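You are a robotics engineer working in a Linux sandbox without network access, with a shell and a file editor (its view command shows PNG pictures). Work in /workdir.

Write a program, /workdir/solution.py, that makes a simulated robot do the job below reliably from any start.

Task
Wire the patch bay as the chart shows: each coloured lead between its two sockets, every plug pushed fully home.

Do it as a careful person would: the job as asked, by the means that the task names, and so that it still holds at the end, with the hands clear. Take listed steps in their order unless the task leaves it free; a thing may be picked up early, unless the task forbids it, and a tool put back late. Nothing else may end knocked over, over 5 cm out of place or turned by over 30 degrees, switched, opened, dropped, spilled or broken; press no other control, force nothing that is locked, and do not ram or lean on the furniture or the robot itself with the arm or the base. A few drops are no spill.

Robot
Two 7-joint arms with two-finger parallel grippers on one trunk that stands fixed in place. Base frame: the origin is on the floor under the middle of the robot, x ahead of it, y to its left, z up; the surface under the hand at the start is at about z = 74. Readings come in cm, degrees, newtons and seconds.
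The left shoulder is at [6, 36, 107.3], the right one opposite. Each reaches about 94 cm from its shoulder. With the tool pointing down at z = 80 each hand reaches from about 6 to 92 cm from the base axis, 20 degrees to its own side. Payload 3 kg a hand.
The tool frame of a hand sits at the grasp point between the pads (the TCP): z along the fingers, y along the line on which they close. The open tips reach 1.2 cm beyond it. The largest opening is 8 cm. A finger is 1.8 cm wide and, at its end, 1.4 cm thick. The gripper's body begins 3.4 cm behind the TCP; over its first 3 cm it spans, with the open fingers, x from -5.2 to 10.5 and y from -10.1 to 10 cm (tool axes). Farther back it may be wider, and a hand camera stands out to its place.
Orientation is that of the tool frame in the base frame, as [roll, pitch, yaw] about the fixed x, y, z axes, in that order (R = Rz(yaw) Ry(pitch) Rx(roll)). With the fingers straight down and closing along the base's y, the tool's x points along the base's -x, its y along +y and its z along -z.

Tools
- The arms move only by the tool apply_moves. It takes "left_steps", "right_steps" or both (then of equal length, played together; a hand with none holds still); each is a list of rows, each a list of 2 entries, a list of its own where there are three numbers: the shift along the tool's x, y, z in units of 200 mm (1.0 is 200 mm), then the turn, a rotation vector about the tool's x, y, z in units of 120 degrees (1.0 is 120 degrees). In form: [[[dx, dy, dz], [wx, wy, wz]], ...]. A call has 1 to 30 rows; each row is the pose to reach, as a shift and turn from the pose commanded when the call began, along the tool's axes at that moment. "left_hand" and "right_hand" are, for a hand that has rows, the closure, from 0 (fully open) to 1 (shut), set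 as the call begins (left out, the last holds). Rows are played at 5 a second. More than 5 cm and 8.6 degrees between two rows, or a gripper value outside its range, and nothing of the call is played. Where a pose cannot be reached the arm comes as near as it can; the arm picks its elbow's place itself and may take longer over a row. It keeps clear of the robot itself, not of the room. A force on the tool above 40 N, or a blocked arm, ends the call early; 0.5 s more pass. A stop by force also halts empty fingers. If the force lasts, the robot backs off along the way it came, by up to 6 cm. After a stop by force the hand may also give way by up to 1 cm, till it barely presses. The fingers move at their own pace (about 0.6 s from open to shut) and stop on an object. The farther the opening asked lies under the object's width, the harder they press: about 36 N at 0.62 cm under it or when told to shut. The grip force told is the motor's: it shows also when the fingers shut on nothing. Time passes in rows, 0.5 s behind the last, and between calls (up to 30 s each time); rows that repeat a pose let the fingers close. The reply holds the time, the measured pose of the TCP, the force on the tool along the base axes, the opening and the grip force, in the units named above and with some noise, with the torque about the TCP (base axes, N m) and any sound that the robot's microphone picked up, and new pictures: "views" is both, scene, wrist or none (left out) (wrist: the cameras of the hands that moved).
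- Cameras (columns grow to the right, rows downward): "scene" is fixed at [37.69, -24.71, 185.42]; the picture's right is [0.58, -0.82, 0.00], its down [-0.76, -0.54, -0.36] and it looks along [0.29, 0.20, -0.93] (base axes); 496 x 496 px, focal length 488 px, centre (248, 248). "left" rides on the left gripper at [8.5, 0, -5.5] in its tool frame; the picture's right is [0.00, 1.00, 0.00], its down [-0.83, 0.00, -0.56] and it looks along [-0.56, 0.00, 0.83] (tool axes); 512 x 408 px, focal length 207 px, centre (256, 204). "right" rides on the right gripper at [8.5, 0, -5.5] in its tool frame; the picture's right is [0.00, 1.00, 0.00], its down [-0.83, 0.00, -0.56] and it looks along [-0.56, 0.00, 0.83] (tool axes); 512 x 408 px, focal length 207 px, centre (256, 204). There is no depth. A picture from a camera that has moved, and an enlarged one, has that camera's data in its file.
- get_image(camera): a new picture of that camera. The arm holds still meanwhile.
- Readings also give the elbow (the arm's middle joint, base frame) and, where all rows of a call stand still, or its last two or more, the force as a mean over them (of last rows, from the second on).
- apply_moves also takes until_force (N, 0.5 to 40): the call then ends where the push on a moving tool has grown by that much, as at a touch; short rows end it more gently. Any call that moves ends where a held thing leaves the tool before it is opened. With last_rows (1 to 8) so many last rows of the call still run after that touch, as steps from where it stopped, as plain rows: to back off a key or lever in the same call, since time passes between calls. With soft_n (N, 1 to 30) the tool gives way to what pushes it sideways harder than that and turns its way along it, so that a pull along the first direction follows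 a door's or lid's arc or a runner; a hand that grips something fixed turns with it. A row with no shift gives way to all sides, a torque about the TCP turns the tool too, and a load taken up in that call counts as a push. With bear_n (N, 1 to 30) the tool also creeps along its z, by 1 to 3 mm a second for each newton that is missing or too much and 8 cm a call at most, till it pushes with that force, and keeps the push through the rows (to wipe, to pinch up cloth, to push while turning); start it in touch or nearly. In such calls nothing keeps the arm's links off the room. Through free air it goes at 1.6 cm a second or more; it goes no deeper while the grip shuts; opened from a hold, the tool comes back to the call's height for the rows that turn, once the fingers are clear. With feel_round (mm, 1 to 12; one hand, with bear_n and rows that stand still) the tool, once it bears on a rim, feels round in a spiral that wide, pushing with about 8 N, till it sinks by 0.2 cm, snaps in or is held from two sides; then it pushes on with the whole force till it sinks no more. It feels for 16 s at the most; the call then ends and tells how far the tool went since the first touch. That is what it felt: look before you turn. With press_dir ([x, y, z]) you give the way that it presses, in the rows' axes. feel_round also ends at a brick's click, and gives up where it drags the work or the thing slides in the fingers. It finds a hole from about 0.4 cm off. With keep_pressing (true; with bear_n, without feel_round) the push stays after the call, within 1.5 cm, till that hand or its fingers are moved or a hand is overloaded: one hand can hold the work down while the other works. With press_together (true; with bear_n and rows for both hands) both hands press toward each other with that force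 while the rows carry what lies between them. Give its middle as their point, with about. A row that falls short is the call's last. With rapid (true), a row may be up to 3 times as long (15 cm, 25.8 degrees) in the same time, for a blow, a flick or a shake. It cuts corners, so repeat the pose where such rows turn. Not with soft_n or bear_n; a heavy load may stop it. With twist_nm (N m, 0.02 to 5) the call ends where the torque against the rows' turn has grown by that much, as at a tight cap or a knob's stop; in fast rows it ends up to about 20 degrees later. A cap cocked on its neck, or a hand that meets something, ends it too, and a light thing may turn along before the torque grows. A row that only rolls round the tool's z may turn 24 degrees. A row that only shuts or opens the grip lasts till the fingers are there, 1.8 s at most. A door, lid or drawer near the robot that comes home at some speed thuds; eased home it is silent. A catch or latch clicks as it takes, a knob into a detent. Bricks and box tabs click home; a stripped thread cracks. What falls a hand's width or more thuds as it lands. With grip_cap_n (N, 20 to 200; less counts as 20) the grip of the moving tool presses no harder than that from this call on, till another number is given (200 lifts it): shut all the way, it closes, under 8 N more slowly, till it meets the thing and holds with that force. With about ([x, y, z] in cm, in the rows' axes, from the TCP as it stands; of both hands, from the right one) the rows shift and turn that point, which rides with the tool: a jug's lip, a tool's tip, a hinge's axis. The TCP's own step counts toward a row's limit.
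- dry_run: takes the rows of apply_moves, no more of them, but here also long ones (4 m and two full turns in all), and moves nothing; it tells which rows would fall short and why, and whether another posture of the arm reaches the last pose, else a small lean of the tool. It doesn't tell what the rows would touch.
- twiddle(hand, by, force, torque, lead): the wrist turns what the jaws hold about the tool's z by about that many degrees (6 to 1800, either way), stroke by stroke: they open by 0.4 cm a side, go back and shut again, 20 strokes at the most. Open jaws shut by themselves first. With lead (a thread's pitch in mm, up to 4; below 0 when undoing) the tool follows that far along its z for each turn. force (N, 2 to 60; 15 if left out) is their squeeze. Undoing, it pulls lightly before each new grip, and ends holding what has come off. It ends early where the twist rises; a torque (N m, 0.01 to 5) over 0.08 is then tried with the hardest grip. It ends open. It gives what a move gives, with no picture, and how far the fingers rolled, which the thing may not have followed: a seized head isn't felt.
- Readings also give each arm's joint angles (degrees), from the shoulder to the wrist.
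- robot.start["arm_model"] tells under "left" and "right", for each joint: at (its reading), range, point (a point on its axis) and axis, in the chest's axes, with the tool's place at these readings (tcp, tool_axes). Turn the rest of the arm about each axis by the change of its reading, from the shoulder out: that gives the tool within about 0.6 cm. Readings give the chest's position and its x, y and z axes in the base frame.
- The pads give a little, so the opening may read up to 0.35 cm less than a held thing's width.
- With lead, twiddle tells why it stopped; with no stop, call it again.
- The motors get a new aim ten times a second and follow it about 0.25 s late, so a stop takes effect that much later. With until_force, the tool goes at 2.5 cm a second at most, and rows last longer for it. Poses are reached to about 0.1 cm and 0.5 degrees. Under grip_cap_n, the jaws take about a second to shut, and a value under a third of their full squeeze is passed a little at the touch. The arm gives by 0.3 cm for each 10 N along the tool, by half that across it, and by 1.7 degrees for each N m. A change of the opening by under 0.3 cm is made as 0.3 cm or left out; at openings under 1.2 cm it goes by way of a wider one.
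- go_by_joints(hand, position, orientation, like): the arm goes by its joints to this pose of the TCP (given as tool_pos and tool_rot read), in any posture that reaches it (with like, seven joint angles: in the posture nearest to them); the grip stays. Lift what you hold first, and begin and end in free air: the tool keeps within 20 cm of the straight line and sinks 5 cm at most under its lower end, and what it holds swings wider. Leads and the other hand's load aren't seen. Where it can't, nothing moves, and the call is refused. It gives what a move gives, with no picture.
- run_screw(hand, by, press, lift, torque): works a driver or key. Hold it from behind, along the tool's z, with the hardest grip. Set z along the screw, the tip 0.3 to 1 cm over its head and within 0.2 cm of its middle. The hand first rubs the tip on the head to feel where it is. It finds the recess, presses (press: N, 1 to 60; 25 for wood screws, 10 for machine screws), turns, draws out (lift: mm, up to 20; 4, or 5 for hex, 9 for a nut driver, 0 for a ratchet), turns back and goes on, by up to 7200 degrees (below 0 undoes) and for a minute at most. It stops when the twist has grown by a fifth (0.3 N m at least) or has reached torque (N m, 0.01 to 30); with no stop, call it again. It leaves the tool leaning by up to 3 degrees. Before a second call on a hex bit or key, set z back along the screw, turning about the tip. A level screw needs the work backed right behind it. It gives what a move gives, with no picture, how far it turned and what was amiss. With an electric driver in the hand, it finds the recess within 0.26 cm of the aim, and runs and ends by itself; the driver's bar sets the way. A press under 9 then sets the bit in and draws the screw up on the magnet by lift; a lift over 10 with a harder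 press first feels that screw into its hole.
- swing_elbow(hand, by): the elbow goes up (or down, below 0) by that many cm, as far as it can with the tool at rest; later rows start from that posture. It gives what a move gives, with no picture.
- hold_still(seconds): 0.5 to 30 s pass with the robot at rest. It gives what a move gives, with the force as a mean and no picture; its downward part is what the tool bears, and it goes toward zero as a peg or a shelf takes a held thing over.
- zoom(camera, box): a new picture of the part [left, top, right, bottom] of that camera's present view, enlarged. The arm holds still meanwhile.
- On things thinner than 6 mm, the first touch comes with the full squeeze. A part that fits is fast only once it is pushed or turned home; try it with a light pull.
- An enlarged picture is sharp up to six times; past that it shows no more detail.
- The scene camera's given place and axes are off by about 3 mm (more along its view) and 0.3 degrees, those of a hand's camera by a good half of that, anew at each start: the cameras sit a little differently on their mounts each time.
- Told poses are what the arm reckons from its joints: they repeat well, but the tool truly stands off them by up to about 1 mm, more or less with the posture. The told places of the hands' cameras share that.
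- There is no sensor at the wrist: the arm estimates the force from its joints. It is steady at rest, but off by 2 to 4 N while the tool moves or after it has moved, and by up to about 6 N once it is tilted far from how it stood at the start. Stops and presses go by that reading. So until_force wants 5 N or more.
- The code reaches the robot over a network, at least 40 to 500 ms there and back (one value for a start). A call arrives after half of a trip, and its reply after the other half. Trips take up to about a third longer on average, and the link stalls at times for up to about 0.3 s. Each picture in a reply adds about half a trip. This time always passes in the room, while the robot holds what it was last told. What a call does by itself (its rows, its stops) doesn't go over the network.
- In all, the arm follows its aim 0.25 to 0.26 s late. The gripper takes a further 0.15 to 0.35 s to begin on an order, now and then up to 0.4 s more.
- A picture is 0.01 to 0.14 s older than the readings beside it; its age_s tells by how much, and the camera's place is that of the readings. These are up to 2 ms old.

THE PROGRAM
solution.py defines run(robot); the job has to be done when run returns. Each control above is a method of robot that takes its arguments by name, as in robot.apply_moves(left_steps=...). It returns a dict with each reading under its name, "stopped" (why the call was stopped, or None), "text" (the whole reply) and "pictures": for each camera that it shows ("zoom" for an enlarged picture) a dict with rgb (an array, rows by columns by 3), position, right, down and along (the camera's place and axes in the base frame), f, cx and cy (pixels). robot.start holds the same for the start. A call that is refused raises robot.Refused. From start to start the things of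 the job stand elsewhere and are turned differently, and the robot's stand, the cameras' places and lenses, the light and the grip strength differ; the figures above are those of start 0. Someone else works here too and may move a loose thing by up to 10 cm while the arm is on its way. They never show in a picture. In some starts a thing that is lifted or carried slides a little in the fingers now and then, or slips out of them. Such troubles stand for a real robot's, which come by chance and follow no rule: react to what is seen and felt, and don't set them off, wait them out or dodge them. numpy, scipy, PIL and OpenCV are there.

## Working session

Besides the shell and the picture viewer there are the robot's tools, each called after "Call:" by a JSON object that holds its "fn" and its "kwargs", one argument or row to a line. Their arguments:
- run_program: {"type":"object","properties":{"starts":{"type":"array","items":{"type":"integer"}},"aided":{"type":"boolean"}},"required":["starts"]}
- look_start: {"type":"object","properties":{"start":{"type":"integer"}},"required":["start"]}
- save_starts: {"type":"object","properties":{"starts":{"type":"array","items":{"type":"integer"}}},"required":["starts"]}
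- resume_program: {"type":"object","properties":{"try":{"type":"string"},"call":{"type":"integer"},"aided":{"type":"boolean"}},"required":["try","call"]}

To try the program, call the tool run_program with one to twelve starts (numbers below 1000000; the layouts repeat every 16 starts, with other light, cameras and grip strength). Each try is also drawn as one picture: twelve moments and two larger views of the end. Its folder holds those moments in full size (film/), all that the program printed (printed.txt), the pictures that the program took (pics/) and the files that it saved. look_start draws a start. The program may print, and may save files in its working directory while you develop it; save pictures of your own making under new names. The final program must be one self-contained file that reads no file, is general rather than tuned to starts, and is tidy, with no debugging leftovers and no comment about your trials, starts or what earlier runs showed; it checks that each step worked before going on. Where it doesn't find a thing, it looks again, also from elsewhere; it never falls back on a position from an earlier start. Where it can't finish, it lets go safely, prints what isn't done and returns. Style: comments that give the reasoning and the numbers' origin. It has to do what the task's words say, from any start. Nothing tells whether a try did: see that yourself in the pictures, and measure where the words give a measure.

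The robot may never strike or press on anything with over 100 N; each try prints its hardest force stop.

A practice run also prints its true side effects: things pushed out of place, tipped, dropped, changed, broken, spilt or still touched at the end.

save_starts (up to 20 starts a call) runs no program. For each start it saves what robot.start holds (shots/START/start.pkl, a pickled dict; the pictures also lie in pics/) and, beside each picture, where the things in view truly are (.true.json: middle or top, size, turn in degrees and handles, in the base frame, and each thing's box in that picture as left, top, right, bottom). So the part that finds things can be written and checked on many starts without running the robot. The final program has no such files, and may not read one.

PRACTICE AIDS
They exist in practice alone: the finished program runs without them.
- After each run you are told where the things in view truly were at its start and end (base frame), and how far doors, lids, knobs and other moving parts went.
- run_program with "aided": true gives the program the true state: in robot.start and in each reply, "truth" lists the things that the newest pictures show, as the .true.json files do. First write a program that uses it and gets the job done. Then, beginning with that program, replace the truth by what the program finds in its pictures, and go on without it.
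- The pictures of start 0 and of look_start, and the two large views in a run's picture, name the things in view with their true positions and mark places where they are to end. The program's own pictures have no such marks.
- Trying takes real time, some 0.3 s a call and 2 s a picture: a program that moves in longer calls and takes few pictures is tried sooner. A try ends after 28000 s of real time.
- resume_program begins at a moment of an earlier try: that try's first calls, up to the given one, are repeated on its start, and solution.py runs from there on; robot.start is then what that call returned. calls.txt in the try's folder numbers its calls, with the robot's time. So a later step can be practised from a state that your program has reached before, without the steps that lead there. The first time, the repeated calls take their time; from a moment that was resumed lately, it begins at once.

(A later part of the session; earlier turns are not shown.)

```bash
cd /workdir && cat src/70_job.py
```

```text
# ------------------------------------------------------------------ the job

CRUISE = 98.0           # TCP height at which the fingers clear the cords that stand on the bay
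HANG = 120.0            # TCP height at which a lead (33 cm of cord and a plug) hangs free
REACH = 77.0            # from the shoulder with the tool down; about 80 is the very limit
NEAR_X = 38.0           # leads are put down no nearer than this: the table ends at about 30
TETHER = 24.0           # how far from its seated plug a lead's other end may be laid: 33 cm less the sag
PICK_OPENING = 2.1      # leaves 0.7 cm each side of the pin and fits between two plugs
PASS_OPENING = 5.0      # wide enough to look between the fingers
PIN_GRIP = 3.0          # the middle of the pin; the 1.8 cm finger is 0.55 cm clear of the barrel
BARREL_GRIP = -1.1      # near the barrel's rear, so the cord has room to bend under the palm
PALM = -3.6             # tool z of the hand's underside, found by touch
PUSH = 27.0             # a socket's spring gives at 16 to 20 N
CLEAR = 0.45            # rating of a plug in plain view; clutter stays under it


def hand_points():
    """Points (tool axes) on the parts of the hand that come lowest when it picks."""
    fingers = [[x, sign * (PICK_OPENING / 2 + out), z] for x in (-0.9, 0, 0.9) for sign in (-1, 1)
               for out, z in ((0, 1.2), (0.7, 1.2), (1.4, 1.2), (1.5, -0.6), (2.2, -2.2), (2.6, PALM))]
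    body = grid([-3.2, -1.6, 0, 1.6, 3.2], np.linspace(-10, 10, 17), [PALM])
    middle = grid([-5.2, 6.5, 8.5, 10.5], [-2, 0, 2], [PALM])       # the rear box and the camera
    return np.vstack([fingers, body, middle])


class Job:
    def __init__(self, robot):
        self.arms = Arms(robot)
        self.scene = View(robot.start["pictures"]["scene"])
        self.bay = None
        self.marks = ring_marks()
        self.chart = None
        self.loose = {}         # colour: its plugs, as last seen lying about
        self.expected = {}      # colour: where to look for it first
        self.seated = {}        # socket: colour
        self.shunned = []       # (hand, place) of picks that failed

    # ---- getting about

    def parking(self, hand):
        return hand_pose([46, 36 * SIDE[hand], CRUISE + 3], -45 * SIDE[hand])

    def way(self, hand, pose):
        """Up to cruising height, over, and down to the pose."""
        start = self.arms.pose(hand)
        if np.linalg.norm((pose - start)[:2]) < 1.0:
            return [pose]
        return [at_height(start, max(start[2], CRUISE - 2)), at_height(pose, max(pose[2], CRUISE - 2)), pose]

    def travel(self, hand, pose, opening=None):
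        """Send a hand to a pose; the other makes room if it is within two hands' widths."""
        paths = {hand: self.way(hand, pose)}
        other = OTHER[hand]
        if SIDE[other] * (self.arms.pose(other)[1] - pose[1]) < 28:
            away = self.parking(other)
            away[1] = SIDE[other] * max(36, SIDE[other] * pose[1] + 30)
            paths[other] = self.way(other, away)[:2]
        self.arms.move(paths, openings=None if opening is None else {hand: opening})

    # ---- the first look round

    def spot_bay(self):
        """Find the bay afresh, first in the pictures at hand, then from other places."""
        middle = Bay([66, 0, TABLE + BAY_HEIGHT, 0, 0, 0])      # where both arms can work
        if self.bay is None:
            fits = [search_bay(view, middle, self.marks) for view in self.arms.first_view.values()]
            bay, count = max(fits, key=lambda fit: fit[1])
            if count >= 13:
                self.bay = bay
                return
        for hand, x, y in (("left", 56, 4), ("right", 62, -10), ("left", 62, 14), ("right", 50, -4)):
            self.travel(hand, hand_pose([x, y, CRUISE + 3]), 8)
            bay, count = search_bay(self.arms.look(hand), Bay([x + 8, y, *middle.pose[2:]]), self.marks)
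            if count >= 13:
                self.bay = bay
                return
        raise Trouble("the bay was not found")

    def track_bay(self, view):
        """Bring the bay's pose up to date: it is loose, and tugged cords shift it."""
        bay, count = refine_bay(view, self.bay, self.marks)
        if count < 10:
            found, more = search_bay(view, self.bay, self.marks)
            if more > count + 1:
                bay, count = found, more
        say('bay', bay.pose, count)  #DBG
        if count >= 6:
            self.bay = bay
        return count >= 6

    def calibrate_cameras(self):
        """Both hands look at the rings, turned left, turned right and tipped toward the chart."""
        for _ in range(3):
            self.spot_bay()
            views = []
            for back, yaw, pitch in ((4, -45, 0), (4, 45, 0), (17, 0, -35)):
                self.arms.move({hand: [hand_pose(self.bay.origin + [-back, 13.5 * SIDE[hand], 18], yaw, pitch)]
                                for hand in HANDS}, openings={hand: 8 for hand in HANDS})
                views += [(hand, self.arms.look(hand)) for hand in HANDS]
            errors, self.bay, misfit = calibrate(views, self.bay)
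            say('calib', errors, self.bay.pose, misfit)  #DBG
            if misfit < 0.2:
                self.arms.camera_error = errors
                return
        raise Trouble("the cameras don't agree on the bay's place")

    def find_chart(self):
        self.chart = read_chart(self.scene, self.bay)
        for hand, back, aside, height in (("left", 17, 13, 18), ("right", 17, 13, 18),
                                          ("left", 20, 0, 24), ("right", 12, 3, 26)):
            if self.chart:
                return
            self.travel(hand, hand_pose(self.bay.origin + [-back, aside * SIDE[hand], height], 0, -40), 8)
            self.chart = read_chart(self.arms.look(hand, chart_place(self.bay), 20), self.bay)
        if not self.chart:
            raise Trouble("the chart could not be read")

    def survey(self):
        self.calibrate_cameras()
        self.find_chart()
        side_view = {hand: hand_pose([53, 30 * SIDE[hand] - 2, CRUISE + 2]) for hand in HANDS}
        # From here the whole panel shows in front of the fingers.
        self.arms.move({"left": [hand_pose(self.bay.origin + [-2, 0, 15], self.bay.yaw)],
                        "right": [shifted(side_view["right"], [0, min(self.bay.origin[1], 0), 0])]})
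        view = self.arms.look("left", self.bay.origin, 13)
        if not self.track_bay(view):
            raise Trouble("the bay was lost")
        self.marks = ring_marks() + print_marks(view, self.bay)
        self.arms.move({hand: [side_view[hand]] for hand in HANDS})
        self.loose = {colour: [] for colour in self.chart}
        for hand in HANDS:
            middle = np.array([58, side_view[hand][1], TABLE])
            view = self.arms.look(hand, middle, 24)
            for colour in self.chart:
                self.loose[colour] += [plug for plug in find_plugs(view, colour, middle) if plug.rating > CLEAR]
        for colour, plugs in self.loose.items():
            plugs.sort(key=lambda plug: -plug.rating)
            if plugs:
                self.expected[colour] = plugs[0].centre
        say('chart', self.chart, len(self.marks))  #DBG
        for colour, plugs in self.loose.items(): say(colour, [(p.pose[[0, 1, 3]].round(1).tolist(), round(float(p.rating), 2)) for p in plugs])  #DBG

    def order(self):
        """The leads in the order in which they are least in each other's way."""
        def harm(first, second):
            if not self.loose[first] or not self.loose[second]:
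                return 0.0
            # The first's seated plugs may keep the hand from the second's.
            blocked = min(self.intrusion(self.grip_pose("left", plug, 0.7, 0), self.chart[first], [])
                          - self.intrusion(self.grip_pose("left", plug, 0.7, 0), [], [])
                          for plug in self.loose[second])
            # The second's cord, which runs 15 cm on behind each plug, may lie across the first's plugs.
            cords = np.vstack([plug.points(-19, BOOT_END) for plug in self.loose[second]])
            across = np.mean([distance(plug.points(), cords) < 2.0 for plug in self.loose[first]])
            # Otherwise clear the table from the bay outward.
            farther = self.bay.gap(self.expected[first]) > self.bay.gap(self.expected[second])
            return 3.0 * (blocked > 0.1) + 2.0 * across + 0.1 * farther

        table = {pair: harm(*pair) for pair in itertools.permutations(self.chart, 2)}
        return min(itertools.permutations(self.chart),
                   key=lambda order: sum(table[pair] for pair in itertools.combinations(order, 2)))

    # ---- picking a plug up by its pin

    def grip_pose(self, hand, plug, depth, roll):
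        """The pose that has the pin depth cm beyond the TCP, and the camera on the pin's side."""
        point = plug.centre + PIN_GRIP * plug.axis
        pose = hand_pose(point, self.arms.yaw_for(hand, point, plug.axis)[0], np.clip(plug.pose[4], -20, 15), roll)
        return shifted(pose, -depth * tool_axes(pose)[:, 2])

    def intrusion(self, pose, sockets, plugs):
        """How deep the hand would be in the table, the bay, plugs in these sockets or these loose ones."""
        points = pose[:3] + hand_points() @ tool_axes(pose).T
        over_panel = self.bay.local(points)[:, 2]
        depths = [TABLE + 0.05 - points[:, 2], np.minimum(CHEEK + 0.1 - over_panel, 0.2 - self.bay.gap(points))]
        for socket in sockets:
            apart = np.linalg.norm((points - self.bay.socket(socket))[:, :2], axis=1)
            depths.append(np.minimum(BARREL_HALF - BOOT_END + 0.4 - over_panel, 1.4 - apart))
        for plug in plugs:
            depths.append(0.8 - np.linalg.norm(points[:, None] - plug.points(), axis=2).min(1))
        return max(np.max(depths), 0.0)

    def best_grip(self, hand, colour, plug):
        """The cost and pose of the best hold: beside the bay, a higher or leaning one clears it."""
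        others = [other for other in self.loose[colour] if np.linalg.norm(other.centre - plug.centre) > 1.2]
        options = []
        for depth, roll in itertools.product((0.62, 0.75, 0.85, 0.95), (0, -4, 4, -8, 8)):
            pose = self.grip_pose(hand, plug, depth, roll)
            options.append((8 * self.intrusion(pose, self.seated, others) + 2 * depth + 0.04 * abs(roll), pose))
        return min(options, key=lambda option: option[0])

    def giver_cost(self, hand, point, socket):
        """What speaks against this hand picking at that point and the other one plugging in."""
        picking = self.arms.stretch(hand, point)
        plugging = self.arms.stretch(OTHER[hand], self.bay.socket(socket))
        # Not to reach the socket only means handing the lead over by way of the table.
        return 50 * (picking > REACH) + 10 * (plugging > REACH) + 0.1 * max(picking, plugging)

    def pick_cost(self, hand, colour, plug, socket, view):
        point = plug.centre + PIN_GRIP * plug.axis
        sweep = point + grid(np.linspace(-0.9, 0.9, 5), np.linspace(-2.4, 2.4, 17)) @ [plug.axis, np.cross(UP, plug.axis)]
        cords = max((view.sample(view.paint(c), sweep[None]) > 0.8).mean() for c in HUES)
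        failed = sum(hand == h and np.linalg.norm(place - plug.centre) < 1.5 for h, place in self.shunned)
        return (self.giver_cost(hand, point, socket) + self.best_grip(hand, colour, plug)[0]
                + 50 * (self.arms.yaw_for(hand, point, plug.axis)[1] < 5)
                + min(40 * cords, 3) + 4 * failed - 3 * plug.rating)

    def look_for(self, hand, colour, point):
        """Look at the table round a point, from the side away from the bay; gives the view."""
        aside = np.sign(point[1] - self.bay.origin[1]) if self.bay.gap(point) < 12 else SIDE[hand]
        if self.arms.stretch(hand, point + [0, 10 * aside, 0]) > REACH:
            aside = SIDE[hand]
        self.travel(hand, hand_pose([point[0] - 1, point[1] + 10 * aside, CRUISE - 2]), PICK_OPENING)
        view = self.arms.look(hand, point + [2, 0, 0], 16)
        # A dropped plug may also lean on something or lie on the panel.
        for height in (BARREL_R, 2.5, BAY_HEIGHT + BARREL_R):
            self.loose[colour] = [plug for plug in find_plugs(view, colour, point, TABLE + height)
                                  if plug.rating > CLEAR - 0.05]
            if self.loose[colour]:
                break
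        say('found', hand, [(p.pose.round(1).tolist(), round(float(p.rating), 2)) for p in self.loose[colour]])  #DBG
        return view

    def choose_pick(self, colour, socket):
        """Look for the lead where it is expected, then all over; gives hand, plug and that hand's view."""
        y = self.bay.origin[1]
        places = [np.array([x, y + dy, TABLE]) for x, dy in
                  ((45, 0), (62, 28), (62, -30), (45, 26), (45, -26), (self.bay.origin[0], 0), (72, 38), (72, -42))]
        if colour in self.expected:
            places.sort(key=lambda place: np.linalg.norm(place - self.expected[colour]))
            places.insert(0, self.expected[colour])
        for place in places:
            hand = min(HANDS, key=lambda h: self.giver_cost(h, place, socket))
            view = self.look_for(hand, colour, place)
            if not self.loose[colour]:
                continue
            options = [(self.pick_cost(h, colour, plug, socket, view) + (h != hand), h, plug)
                       for h in HANDS for plug in self.loose[colour]]
            say('costs', [(round(float(c), 1), h) for c, h, _ in options])  #DBG
            _, hand, plug = min(options, key=lambda option: option[0])
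            self.expected[colour] = plug.centre
            return hand, plug, view
        raise Trouble(f"no loose {colour} plug was found")

    def pick(self, hand, colour, plug, wide):
        """Close the fingers on the pin; gives the plug's pose as found from close by."""
        arms = self.arms
        self.shunned.append((hand, plug.centre))
        above = self.grip_pose(hand, plug, 11.0, 0)
        self.travel(hand, shifted(above, -1.2 * plug.axis), PICK_OPENING)
        plug = fix_plug(wide, arms.look(hand, plug.centre + 0.9 * plug.axis, 5.5), colour, plug)
        say('fixed', plug.pose, plug.rating)  #DBG
        if plug.rating < CLEAR - 0.1:
            raise Trouble(f"the {colour} plug is not where it was")
        # Within the measuring error of lying flat, the table's height is the better figure.
        if abs(plug.pose[2] - TABLE - BARREL_R) < 0.2 and abs(plug.pose[4]) < 5:
            plug = Plug(np.r_[plug.pose[:2], TABLE + BARREL_R, plug.pose[3], 0], plug.rating)
        cost, pose = self.best_grip(hand, colour, plug)
        pose[3] = above[3] + wrap(pose[3] - above[3])
        over = shifted(pose, 3.0 * UP)
        arms.move({hand: [shifted(pose, 6.0 * UP), over]}, step=2.0)
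        arms.arrive(hand, over)
        touched = arms.move({hand: [pose]}, step=0.5, until_force=12)
        say('grip', pose, round(cost, 2), 'touched', touched, arms.pose(hand)[2])  #DBG
        if arms.pose(hand)[2] > pose[2] + 0.45:
            raise Trouble(f"something is in the way of the {colour} plug")
        arms.grip(hand, 0)
        say('width', arms.width(hand))  #DBG
        if not 0.4 < arms.width(hand) < 0.8:
            arms.grip(hand, PICK_OPENING)
            raise Trouble(f"the fingers missed the {colour} plug's pin")
        self.shunned.pop()
        return plug

    # ---- carrying

    def anchor(self, colour):
        """Where the lead is plugged in already, if it is."""
        return next((self.bay.socket(socket) for socket, c in self.seated.items() if c == colour), None)

    def free_spot(self, colour, wish, taken=()):
        """The place near a wished one, in front of the bay, that is farthest from other leads."""
        clutter = [plug.points(-19) for c, plugs in self.loose.items() if c != colour for plug in plugs]
        clutter = np.vstack(clutter + [[place] for place in taken] + [[self.bay.origin]])
        anchor = self.anchor(colour)

        def cost(spot):
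            lying = spot + np.arange(0, 9, 2)[:, None] * [1, 0, 0]
            taut = 0 if anchor is None else max(np.linalg.norm((spot - anchor)[:2]) - TETHER, 0)
            return (np.linalg.norm(spot - wish) + 3 * max(8 - distance(lying, clutter), 0)
                    + 3 * max(13 - self.bay.gap(spot), 0) + 20 * taut)

        return min(grid(np.arange(NEAR_X, 60, 2), wish[1] + np.arange(-20, 21, 2), [wish[2]]), key=cost)

    def hang(self, hand, colour, plug, view):
        """Lift the lead until it hangs free.

        The bay may stand on the cord.  A level pull would drag it along, but a pull
        straight up at its edge just eases that edge and lets the cord slide out.
        """
        entry = cord_entry(view, colour, plug, self.bay)
        say('entry', entry)  #DBG
        start = self.arms.pose(hand)
        path = [shifted(start, 2.0 * UP)]
        if entry is not None:
            slack = (entry - plug.centre - (BOOT_END + 1.0) * plug.axis) * [1, 1, 0]
            path = [shifted(start, 0.1 * slack + 2.0 * UP),
                    shifted(start, slack + max(0.7 * np.linalg.norm(slack), 7.0) * UP)]
        top = hand_pose(at_height(path[-1], HANG)[:3], start[3])
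        self.arms.move({hand: path + [top]}, step=2.5 if entry is not None else 3.5)

    def bring(self, hand, spot, stage, other_path):
        """Carry the hanging lead round the bay's corner and lower it, so that its far plug
        lands at spot and falls over pointing away from the bay."""
        start = self.arms.pose(hand)
        # The stiff cord comes down about 8 cm behind the fingers.
        over = hand_pose([spot[0] - 8, spot[1], HANG])
        corner = hand_pose([min(start[0], over[0] + 6), start[1], HANG])
        here = self.arms.pose(OTHER[hand])
        self.arms.move({hand: [corner, over, stage], OTHER[hand]: [here, other_path[0], other_path[-1]]},
                       step=3.5, openings={OTHER[hand]: PASS_OPENING})

    def put_down(self, hand, colour):
        """Lay the held plug on the table in front of the bay, pointing away from it, and leave it."""
        start = self.arms.pose(hand)
        anchor = self.anchor(colour)
        if anchor is None:
            spot = self.free_spot(colour, np.array([NEAR_X + 4, start[1], TABLE]), [self.expected[colour]])
        else:
            spot = self.free_spot(colour, np.array([anchor[0] - TETHER, anchor[1], TABLE]))
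        # A plug held by its barrel hangs pin down: slanted, it can only fall over one way.
        end_on = self.arms.width(hand) > 1.0
        low = hand_pose(spot + (4.6 if end_on else 2.0) * UP, 0, 40 * end_on)
        self.travel(hand, shifted(low, 5 * UP))
        self.arms.move({hand: [low]}, step=0.5, until_force=8)
        self.arms.grip(hand, PASS_OPENING)
        self.arms.move({hand: [shifted(low, 6 * UP), hand_pose([*low[:2], CRUISE - 2])]})
        self.expected[colour] = spot

    # ---- the handover

    def watch_pose(self, hand, target):
        """From here the hand's camera looks level at a target in the other hand, clear of its body."""
        return hand_pose(target + [0, 14 * SIDE[hand], -1], -90 * SIDE[hand], -45)

    def measure_hold(self, hand, colour, by_pin):
        """Pose of the plug in this hand (tool axes), as the other hand's camera sees it."""
        pose = self.arms.pose(hand)
        middle = pose[:3] + tool_axes(pose) @ ([-2.2, 0, 1.6] if by_pin else [0, 0, 3.2])
        centre, axis, rating = held_plug(self.arms.look(OTHER[hand], middle, 4.3), colour,
                                         pose[:3], tool_axes(pose), by_pin)
        if rating < 0.22 or self.arms.width(hand) < 0.3:
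            raise Trouble(f"the {colour} plug can't be seen in the {hand} hand")
        return centre, axis

    def hand_over(self, giver, colour):
        """Pass the plug to the other hand, which stands watching; gives its pose in that hand."""
        arms, taker = self.arms, OTHER[giver]
        centre, axis = self.measure_hold(giver, colour, True)
        sag = np.degrees(np.arctan2(axis[2], axis[0]))
        if not (-40 < sag < 15 and -4.4 < centre @ axis < -2.2):
            raise Trouble(f"the {colour} plug has shifted in the fingers")
        # The hands lean toward each other by the same angle, with their cameras underneath.
        stage, watch = arms.pose(giver), arms.pose(taker)
        lean = -45 + sag / 2
        give = hand_pose(stage[:3] + [0, 2 * SIDE[giver], 0], -90 * SIDE[giver], lean)

        def take(short, above):
            pose = hand_pose(give[:3] + tool_axes(give) @ (centre + (BARREL_GRIP - short) * axis),
                             -90 * SIDE[taker], lean)
            return shifted(pose, -above * tool_axes(pose)[:, 0])

        # The taker comes from above, over the cord, once the giver's body has swung out of the way.
        arms.move({giver: [0.3 * stage + 0.7 * give, give],
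                   taker: [at_height(watch, take(8, 4)[2] + 1), take(8, 4)]}, openings={taker: PICK_OPENING})
        arms.arrive(giver, give)
        give = arms.pose(giver)
        grasp = take(0, 0)
        for opening in (PICK_OPENING, 1.8, 3.5):
            # The last stretch is sideways, so that the fingers' edges comb the cord off the barrel.
            arms.move({taker: [take(3, 2.2), take(0, 2.0), take(0, -0.5), grasp]}, step=1.4, openings={taker: opening})
            arms.arrive(taker, grasp)
            arms.grip(taker, 0)
            say('took', arms.width(taker), arms.now[taker + '_force'], arms.now[giver + '_force'])  #DBG
            SNAP(self, taker)  #DBG
            # The barrel alone reads 1.3; with the cord pinched beside it, it would squirt out.
            if 1.15 < arms.width(taker) < 1.42:
                break
            arms.grip(taker, 3.5)
            arms.move({taker: [take(0, 2.0), take(3, 2.2)]}, step=1.4)
        else:
            arms.move({taker: [take(8, 4)]})
            raise Trouble(f"the {taker} hand missed the {colour} plug's barrel")
        arms.grip(giver, PASS_OPENING)
        upright = hand_pose(give[:3] + [0, 5 * SIDE[taker], 3])
        arms.move({giver: [shifted(give, -5 * tool_axes(give)[:, 2]), self.watch_pose(giver, upright[:3] - 3.2 * UP)],
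                   taker: [grasp, 0.7 * grasp + 0.3 * upright, upright]})
        return self.measure_hold(taker, colour, False)

    # ---- plugging in

    def insert(self, hand, colour, socket, centre, axis):
        """Push the plug, which lies so in the hand (tool axes), into the socket and let go."""
        arms = self.arms
        pitch = np.degrees(np.arctan2(axis[2], axis[0])) - 90
        if abs(pitch) > 15 or centre[2] < 0.3:
            raise Trouble(f"the {colour} plug has shifted in the fingers")
        tip = centre + PIN_TIP * axis

        def aim(height):
            pose = hand_pose(self.bay.socket(socket) + height * UP, self.bay.yaw, pitch)
            return shifted(pose, -tool_axes(pose) @ tip)

        def depth():
            pose = arms.pose(hand)
            return self.bay.socket(socket)[2] - (pose[:3] + tool_axes(pose) @ tip)[2]

        self.travel(hand, aim(7.0))
        for spiral in (5, 8, 11):
            if not self.track_bay(arms.look(hand)):
                arms.move({hand: [aim(13.0)]})
                if not self.track_bay(arms.look(hand)):
                    raise Trouble("the bay can't be made out")
            arms.move({hand: [aim(max(-depth(), 5.0)), aim(0.7)]}, step=1.6)
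            arms.arrive(hand, aim(0.7))
            before = arms.pose(hand)  #DBG
            reply = arms.play({hand: [arms.pose(hand)] * 3}, bear_n=PUSH, feel_round=spiral, press_dir=axis.tolist())
            say('feel', (arms.pose(hand) - before), 'depth', round(depth(), 2), 'snap' in reply['text'], reply['stopped'][:60], arms.width(hand))  #DBG
            if "snap" not in reply["text"] and depth() > 0.5:
                # It is in, but binds: push on with a yielding hand, which lets the socket steer.
                reply = arms.play({hand: [arms.pose(hand)] * 10}, bear_n=30, soft_n=2)
                say('soft', (arms.pose(hand) - before), 'depth', round(depth(), 2), 'snap' in reply['text'], arms.width(hand))  #DBG
            if arms.width(hand) < 1.0:
                raise Trouble(f"the {colour} plug has slipped out of the fingers")
            if "snap" in reply["text"] or depth() > 1.8:
                break
            arms.move({hand: [shifted(arms.pose(hand), 2 * UP), at_height(arms.pose(hand), aim(7.0)[2])]}, step=2.0)
        else:
            raise Trouble(f"the {colour} plug didn't find its socket")
        self.seated[socket] = colour
        self.let_go(hand)
        if "snap" not in reply["text"]:
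            self.press_home(hand, socket)

    def let_go(self, hand):
        # 2.5 cm frees the barrel and keeps the fingers off the plugs next to it.
        self.arms.grip(hand, 2.5)
        self.arms.move({hand: [at_height(self.arms.pose(hand), CRUISE - 2)]}, step=2.5)

    def press_home(self, hand, socket):
        """Take a plug that stands in its socket afresh, now in line with it, and push."""
        pose = hand_pose(self.bay.socket(socket) + 3.8 * UP, self.bay.yaw)
        self.travel(hand, shifted(pose, 6 * UP), 2.5)
        self.arms.move({hand: [pose]}, step=0.5, until_force=15)
        self.arms.grip(hand, 0)
        if 1.1 < self.arms.width(hand) < 1.6:
            self.arms.play({hand: [self.arms.pose(hand)] * 10}, bear_n=30)
        else:
            del self.seated[socket]
        self.let_go(hand)

    # ---- one plug from the table to its socket

    def wire(self, colour, socket):
        arms = self.arms
        for hand in HANDS:
            if arms.twisted(hand):
                self.travel(hand, self.parking(hand))
                arms.untwist(hand)
        giver, plug, view = self.choose_pick(colour, socket)
        taker = OTHER[giver]
        plug = self.pick(giver, colour, plug, view)
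        anchor, mouth = self.anchor(colour), self.bay.socket(socket)
        if anchor is not None:
            # The cord ties this plug to the seated one, so the hands meet close to that.
            stage = hand_pose([min(anchor[0], mouth[0]) - 11, (anchor[1] + mouth[1]) / 2, CRUISE - 1])
            watch = self.watch_pose(taker, stage[:3] + [2.2, 0, -1.6])
            start = arms.pose(giver)
            arms.move({giver: [shifted(start, 8 * UP), stage], taker: [arms.pose(taker), watch]},
                      openings={taker: PASS_OPENING})
        else:
            spot = self.free_spot(colour, np.array([mouth[0] - 23, mouth[1], TABLE]))
            stage = hand_pose([spot[0] + 3, (spot[1] + mouth[1]) / 2, CRUISE - 1])
            watch = self.watch_pose(taker, stage[:3] + [2.2, 0, -1.6])
            say('spot', spot)  #DBG
            self.hang(giver, colour, plug, view)
            self.loose[colour] = []
            self.bring(giver, spot, stage, [shifted(watch, [0, 14 * SIDE[taker], 0]), watch])
            self.expected[colour] = spot + [4, 0, 0]
        if arms.stretch(taker, mouth) > REACH:
            self.put_down(giver, colour)
            return
        self.insert(taker, colour, socket, *self.hand_over(giver, colour))
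        if anchor is not None:
            self.loose[colour] = []

    def make_safe(self, colour):
        """After a failed step: bring both hands up and apart, and lay down what is held."""
        arms = self.arms
        holding = [hand for hand in HANDS if arms.now[hand + "_grasp_force"] > 5 and arms.width(hand) > 0.2]
        for hand in sorted(HANDS, key=lambda hand: hand in holding[:1]):
            try:
                if hand in holding[1:]:
                    arms.grip(hand, PASS_OPENING)
                pose = arms.pose(hand)
                if pose[4] < -20:
                    # Leaning toward the other hand: back out the way it came.
                    back = shifted(pose, -5 * tool_axes(pose)[:, 2] * (hand not in holding[:1]))
                    aside = 0 if hand in holding[:1] else 16 * SIDE[hand]
                    arms.move({hand: [back, hand_pose(back[:3] + [0, aside, 0])]})
                elif pose[2] < CRUISE - 4:
                    arms.move({hand: [at_height(pose, CRUISE - 4)]}, step=2.5)
                if hand in holding[:1]:
                    self.put_down(hand, colour)
            except Trouble as trouble:
                say('UNSAFE', trouble)  #DBG
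                arms.grip(hand, PASS_OPENING)

    def run(self):
        self.survey()
        order = self.order()
        say('order', order)  #DBG
        for colour in order:
            # The front socket first: from there the cord hangs clear of the back row.
            for socket in sorted(self.chart[colour]):
                for _ in range(3):
                    if socket in self.seated:
                        break
                    say('=====', colour, socket)  #DBG
                    try:
                        self.wire(colour, socket)
                    except Trouble as trouble:
                        say('TROUBLE', trouble)  #DBG
                        self.make_safe(colour)
                if socket not in self.seated: return HOOK(self, None)  #DBG
            if HOOK(self, colour): return  #DBG
        HOOK(self, None)  #DBG
        self.arms.move({hand: self.way(hand, self.parking(hand)) for hand in HANDS})


def run(robot):
    Job(robot).run()
```

```bash
cd /workdir && cat src/10_geom.py src/20_view.py src/30_bay.py src/40_chart.py
```

```text
"""Wire a patch bay as its chart shows, with two arms.

A plug lies flat but has to go in upright, and the hand is too bulky to work
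sideways over the panel.  So one hand (the giver) lifts each plug by its pin and
passes it to the other (the taker), which holds the barrel end-on and pushes it
home.  Units are cm, degrees and newtons, in the base frame unless said otherwise.
"""
import copy
import itertools

import cv2
import numpy as np
from scipy.optimize import least_squares
from scipy.spatial.transform import Rotation

UP = np.array([0.0, 0.0, 1.0])
TABLE = 74.0                    # height of the work top, as given

# The plug, measured in close pictures.  Places along it count from the middle
# of the coloured barrel, positive toward the pin.
BARREL_HALF, BARREL_R = 1.55, 0.7
PIN_TIP, PIN_R = 4.55, 0.32
BOOT_END, BOOT_R = -2.75, 0.4

# The bay, measured likewise.  Its frame lies on the panel, midway between the
# sockets, with x toward the back row and y toward socket 1.
COLUMNS, PITCH, ROW_X = 7, 4.08, 4.0
BAY_HALF = np.array([8.1, 16.0])
BAY_HEIGHT, CHEEK = 4.9, 0.2    # the panel above the table, the cheeks above the panel
FRONT, BACK = -1, 1


def unit(v):
    v = np.asarray(v, float)
    return v / np.linalg.norm(v, axis=-1, keepdims=True)


def turn(axis, degrees):
    return Rotation.from_euler(axis, degrees, degrees=True).as_matrix()


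def heading(degrees):
    """Level unit vectors at these bearings."""
    a = np.radians(degrees)
    return np.stack([np.cos(a), np.sin(a), np.zeros_like(a)], -1)


def bearing(v):
    return np.degrees(np.arctan2(v[1], v[0]))


def wrap(degrees):
    return (degrees + 180.0) % 360.0 - 180.0


def ramp(x, low, high):
    return np.clip((x - low) / (high - low), 0.0, 1.0)


def grid(*axes):
    """All combinations of the given values, one to a row."""
    return np.stack(np.meshgrid(*axes, indexing="ij"), -1).reshape(-1, len(axes))


def distance(points, others):
    """Least level distance between two sets of points."""
    return np.linalg.norm((points[:, None] - others)[..., :2], axis=2).min()


class Trouble(Exception):
    """A step did not work; the hands are made safe and it is tried afresh."""


# ---------------------------------------------------------------- pictures

# Colours are told by the tint (log R/G, log B/G), which shadows hardly change.
# For each lead: the tint's direction and its tolerance (degrees), and the strengths
# between which it begins and ends to count.  Wood is a weak orange.
HUES = {"red": (-10, 20, 0.3, 0.85), "orange": (-57, 15, 0.3, 0.9), "yellow": (-84, 13, 0.3, 0.85),
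        "green": (-138, 35, 0.15, 0.55), "blue": (138, 35, 0.15, 0.45), "purple": (57, 35, 0.15, 0.5)}


class View:
    """One picture with its camera."""

    def __init__(self, picture):
        self.eye = np.array(picture["position"], float)
        self.axes = np.array([picture[k] for k in ("right", "down", "along")], float)
        self.f = float(picture["f"])
        self.centre = np.array([picture["cx"], picture["cy"]]) - 0.5
        self.grey = picture["rgb"].astype(np.float32).mean(2)
        # The 8 keeps the grain of dark parts from counting as colour.
        log = np.log(cv2.GaussianBlur(picture["rgb"].astype(np.float32), (0, 0), 0.8) + 8)
        self.light = log.mean(2)
        self.tint = (log[..., [0, 2]] - log[..., [1]]).astype(np.float32)
        self.strength = np.linalg.norm(self.tint, axis=2)
        self.hue = np.degrees(np.arctan2(self.tint[..., 1], self.tint[..., 0]))

    def corrected(self, error):
        """The same picture from a camera that sits off by a shift and a turn in its own axes."""
        view = copy.copy(self)
        view.eye = self.eye + error[:3] @ self.axes
        view.axes = Rotation.from_rotvec(np.radians(error[3:])).as_matrix() @ self.axes
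        return view

    def pixel(self, points):
        d = (points - self.eye) @ self.axes.T
        return self.centre + self.f * d[..., :2] / np.maximum(d[..., 2:], 0.1)

    def ray(self, pixels):
        flat = (np.asarray(pixels, float) - self.centre) / self.f
        return flat @ self.axes[:2] + self.axes[2]

    def at_height(self, pixels, z):
        ray = self.ray(pixels)
        return self.eye + ray * (z - self.eye[2]) / ray[..., 2:]

    def scale(self, point):
        """Pixels to the cm at that point."""
        return self.f / max((point - self.eye) @ self.axes[2], 1.0)

    def shows(self, points, margin=0):
        uv = self.pixel(points)
        size = np.array(self.grey.shape[::-1])
        return ((uv >= margin) & (uv <= size - 1 - margin)).all(-1)

    def sample(self, image, points):
        """Values of an image of this view at a table (rows x columns) of points."""
        uv = self.pixel(points).astype(np.float32)
        return cv2.remap(image, uv, None, cv2.INTER_LINEAR, borderMode=cv2.BORDER_REPLICATE)

    def paint(self, colour):
        """How strongly each pixel has the colour, from 0 to 1."""
        hue, tolerance, weak, full = HUES[colour]
        match = 1 - ramp(np.abs(wrap(self.hue - hue)), 0.75 * tolerance, 1.4 * tolerance)
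        return (match * ramp(self.strength, weak, full)).astype(np.float32)


# ----------------------------------------------------------------- the bay

MAP_PX = 10                     # pixels to the cm in flattened pictures of the panel
PATCH = 13                      # half the side of a landmark's patch: a ring and its margin


class Bay:
    """Pose of the bay: x, y, z of its origin, then yaw and the two small tilts."""

    def __init__(self, pose):
        self.pose = np.array(pose, float)
        self.origin, self.yaw = self.pose[:3], self.pose[3]
        self.axes = turn("zyx", self.pose[3:])

    def world(self, xy):
        return self.origin + np.asarray(xy, float) @ self.axes[:, :2].T

    def local(self, points):
        return (points - self.origin) @ self.axes

    def socket(self, socket):
        return self.world(socket_place(socket))

    def gap(self, points):
        """Level distance of points from the bay's outline, negative inside."""
        over = np.abs(self.local(points)[..., :2]) - BAY_HALF
        return np.linalg.norm(np.maximum(over, 0), axis=-1) + np.minimum(over.max(-1), 0)

    def flatten(self, view, half):
        """The view as seen square to the panel, half[0] x half[1] cm to each side."""
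        x, y = (np.arange(-n, n + 1) / MAP_PX for n in np.round(np.array(half) * MAP_PX))
        points = self.world(grid(x, y)).reshape(len(x), len(y), 3)
        return view.sample(view.grey, points), view.shows(points)


def socket_place(socket):
    row, column = socket
    return np.array([row * ROW_X, ((COLUMNS + 1) / 2 - column) * PITCH])


def ring_marks():
    """Landmarks (place, patch) for the sockets: bright rings from 0.35 to 0.93 cm."""
    r = np.hypot(*np.mgrid[-PATCH:PATCH + 1, -PATCH:PATCH + 1]) / MAP_PX
    ring = (ramp(r, 0.25, 0.45) - ramp(r, 0.83, 1.03)).astype(np.float32)
    return [(socket_place((row, column)), ring)
            for row in (FRONT, BACK) for column in range(1, COLUMNS + 1)]


def print_marks(view, bay):
    """Landmarks cut from the panel's lettering; they stay in sight when plugs hide the rings."""
    half = np.array([8.5, 15.0])
    flat, _ = bay.flatten(view, half)
    marks = []
    for place in grid([-6.4, -1.6, 1.6, 6.3], (np.arange(COLUMNS) - (COLUMNS - 1) / 2) * PITCH):
        i, j = np.round((place + half) * MAP_PX).astype(int)
        patch = flat[i - PATCH + 3:i + PATCH - 2, j - PATCH:j + PATCH + 1]
        # Bare panel and the dividing line don't fix a place along the row.
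        if np.abs(np.diff(patch, axis=1)).mean() > 0.05 * patch.mean():
            marks.append((np.array([i, j]) / MAP_PX - half, patch))
    return marks


def mark_matches(view, bay, marks, reach):
    """For each landmark, its match at all shifts up to reach (cm) from where bay puts it."""
    half = BAY_HALF + reach + 1.0
    flat, seen = bay.flatten(view, half)
    n = int(round(reach * MAP_PX))
    flat = np.where(seen, flat, flat[seen].mean() if seen.any() else 0).astype(np.float32)
    maps = []
    for place, patch in marks:
        i, j = np.round((place + half) * MAP_PX).astype(int)
        h, w = np.array(patch.shape) // 2 + n
        part = flat[i - h:i + h + 1, j - w:j + w + 1]
        # A faint fixed grain keeps featureless parts from matching by rounding errors.
        grain = np.indices(part.shape).sum(0) % 2
        maps.append(cv2.matchTemplate(part + 4 * grain.astype(np.float32), patch,
                                      cv2.TM_CCOEFF_NORMED))
    return np.array(maps)


def sight_marks(view, bay, marks, reach):
    """Places on the panel and pixels of the landmarks that show near where bay puts them."""
    places, pixels = [], []
    for (place, _), match in zip(marks, mark_matches(view, bay, marks, reach)):
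        peak = np.array(np.unravel_index(match.argmax(), match.shape))
        if match.max() > 0.68 and 0 < peak.min() and peak.max() < len(match) - 1:
            weight = np.maximum(match - match.max() + 0.15, 0)
            shift = (np.indices(match.shape) * weight).sum((1, 2)) / weight.sum() - len(match) // 2
            places.append(place)
            pixels.append(view.pixel(bay.world(place + shift / MAP_PX)))
    return np.array(places), np.array(pixels)


def mark_errors(view, bay, places, pixels):
    """Misfit of sighted landmarks, in units of the 0.03 cm to which they can be found."""
    return (view.pixel(bay.world(places)) - pixels) / view.scale(bay.origin) / 0.03


def unrest(pose):
    """How unlikely a bay's height and tilt are: a cord under it lifts it by 0.4 cm, or 1.5 degrees."""
    return np.r_[(pose[2] - TABLE - BAY_HEIGHT - 0.1) / 0.2, pose[4:] / 0.8]


def refine_bay(view, bay, marks):
    """Fit the pose to the landmarks found near their places; also gives how many agree."""
    for reach in (0.9, 0.4):
        sighted = sight_marks(view, bay, marks, reach)
        if len(sighted[0]) < 4:
            return bay, 0
        fit = least_squares(lambda pose: np.r_[mark_errors(view, Bay(pose), *sighted).ravel(), unrest(pose)],
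                            bay.pose, loss="soft_l1")
        bay = Bay(fit.x)
    return bay, int((np.linalg.norm(mark_errors(view, bay, *sighted), axis=1) < 4).sum())


def search_bay(view, near, marks):
    """Look for the bay within 16 cm and 30 degrees of a guess: the landmarks vote."""
    votes = []
    for change in np.arange(-30, 31, 3):
        guess = Bay([*near.origin[:2], TABLE + BAY_HEIGHT, near.yaw + change, 0, 0])
        match = ramp(mark_matches(view, guess, marks, 16.0), 0.4, 0.8)
        total = sum(cv2.dilate(m, np.ones((5, 5))) for m in match)
        i, j = np.unravel_index(total.argmax(), total.shape)
        shift = (np.array([i, j]) - len(total) // 2) / MAP_PX
        votes.append((total.max(), Bay([*guess.world(shift), guess.yaw, 0, 0])))
    votes.sort(key=lambda vote: -vote[0])
    return max((refine_bay(view, bay, marks) for _, bay in votes[:3]), key=lambda fit: fit[1])


def calibrate(views, bay):
    """Mounting errors of the hand cameras and the bay's pose, from views [(hand, view)] of the rings.

    The cameras sit up to 0.5 cm off their told places, while a socket forgives 0.15.
    Seen from differently turned hands, the rings agree only for the true mounting.
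    Also gives the median misfit of the worst view, which is large if the bay moved meanwhile.
    """
    sights = []
    for hand, view in views:
        sighted = sight_marks(view, bay, ring_marks(), 1.3)
        if len(sighted[0]) >= 4:
            sights.append((hand, view, sighted))
    hands = sorted({hand for hand, _ in views})
    if any(sum(hand == sight[0] for sight in sights) < 2 for hand in hands):
        return {}, bay, np.inf
    spread = np.array([0.12, 0.12, 0.3, 0.15, 0.15, 0.15])      # as given for the cameras

    def parts(x):
        errors = dict(zip(hands, x[6:].reshape(-1, 6)))
        return errors, [mark_errors(view.corrected(errors[hand]), Bay(x[:6]), *sighted)
                        for hand, view, sighted in sights]

    def misfit(x):
        # The marks of one view share the arm's own error, so together they count as about two.
        marks = [error.ravel() * np.sqrt(2 / len(error)) for error in parts(x)[1]]
        return np.concatenate(marks + [unrest(x[:6]), x[6:] / np.tile(spread, len(hands))])

    x = least_squares(misfit, np.r_[bay.pose, np.zeros(6 * len(hands))], loss="soft_l1").x
    errors, marks = parts(x)
    say('calib', [(len(m), np.round(m.mean(0) * .03, 2).tolist()) for m in marks])  #DBG
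    return errors, Bay(x[:6]), 0.03 * max(np.median(np.linalg.norm(m, axis=1)) for m in marks)


# --------------------------------------------------------------- the chart

DISC_R = 1.15                   # radius of the chart's discs


def chart_place(bay):
    """About where the middle of the chart's diagram stands: behind and above the bay."""
    return bay.world([15.0, 0.0]) + 8.0 * UP


def chart_discs(view, radius):
    """Centres (pixels) of round blots of about that radius on white paper."""
    size = 2 * int(2.2 * radius) + 1
    paper = cv2.morphologyEx(view.light, cv2.MORPH_CLOSE, np.ones((size, size)))
    ink = (view.light < paper - 0.25) | (view.strength > 0.35)
    depth = cv2.distanceTransform(ink.astype(np.uint8), cv2.DIST_L2, 5)
    depth = cv2.GaussianBlur(depth, (0, 0), 0.15 * radius)
    peaks = depth == cv2.dilate(depth, np.ones((int(1.5 * radius) | 1,) * 2))
    around = heading(np.arange(0, 360, 15))[:, :2]
    discs = []
    for row, column in np.argwhere(peaks & (depth > 0.35 * radius) & (depth < 1.4 * radius)):
        here = np.array([column, row], float)
        u, v = np.clip(here + 2.1 * depth[row, column] * around, 0,
                       np.array(ink.shape[::-1]) - 1).astype(int).T
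        # Only the disc's own line may leave it.
        if ink[v, u].mean() < 0.4 and all(np.linalg.norm(here - d) > radius for d in discs):
            discs.append(here)
    return np.array(discs)


def read_chart(view, bay):
    """The chart as {colour: [socket, socket]}, or None if it isn't wholly in view."""
    radius = DISC_R * view.scale(chart_place(bay))
    discs = chart_discs(view, radius)
    rows = []
    for first, last in itertools.combinations(discs, 2):
        along = unit(last - first)
        offset = discs - first
        row = discs[np.abs(offset @ [along[1], -along[0]]) < 0.45 * radius]
        row = row[(row - first) @ along > -1]
        row = row[(row - last) @ along < 1]
        if len(row) == COLUMNS:
            row = row[np.argsort(row @ along)]
            steps = np.log(np.diff(row @ along))
            if np.abs(np.diff(steps)).max() < 0.3:
                rows.append(row)
    if len(rows) != 2:
        return None
    # The upper row stands for the outputs at the back; both count from the robot's left.
    rows.sort(key=lambda row: unit(view.ray(row))[:, 2].mean())
    chart = {}
    for name, row in zip((FRONT, BACK), rows):
        rays = view.ray(row)
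        if np.cross(rays[0], rays[-1])[2] > 0:
            row = row[::-1]
        for column, (u, v) in enumerate(row.astype(int), 1):
            tint = np.median(view.tint[v - 1:v + 2, u - 1:u + 2].reshape(-1, 2), 0)
            if np.linalg.norm(tint) > 0.3:
                colour = min(HUES, key=lambda c: abs(wrap(bearing(tint) - HUES[c][0])))
                chart.setdefault(colour, []).append((name, column))
    return chart if chart and all(len(ends) == 2 for ends in chart.values()) else None
```

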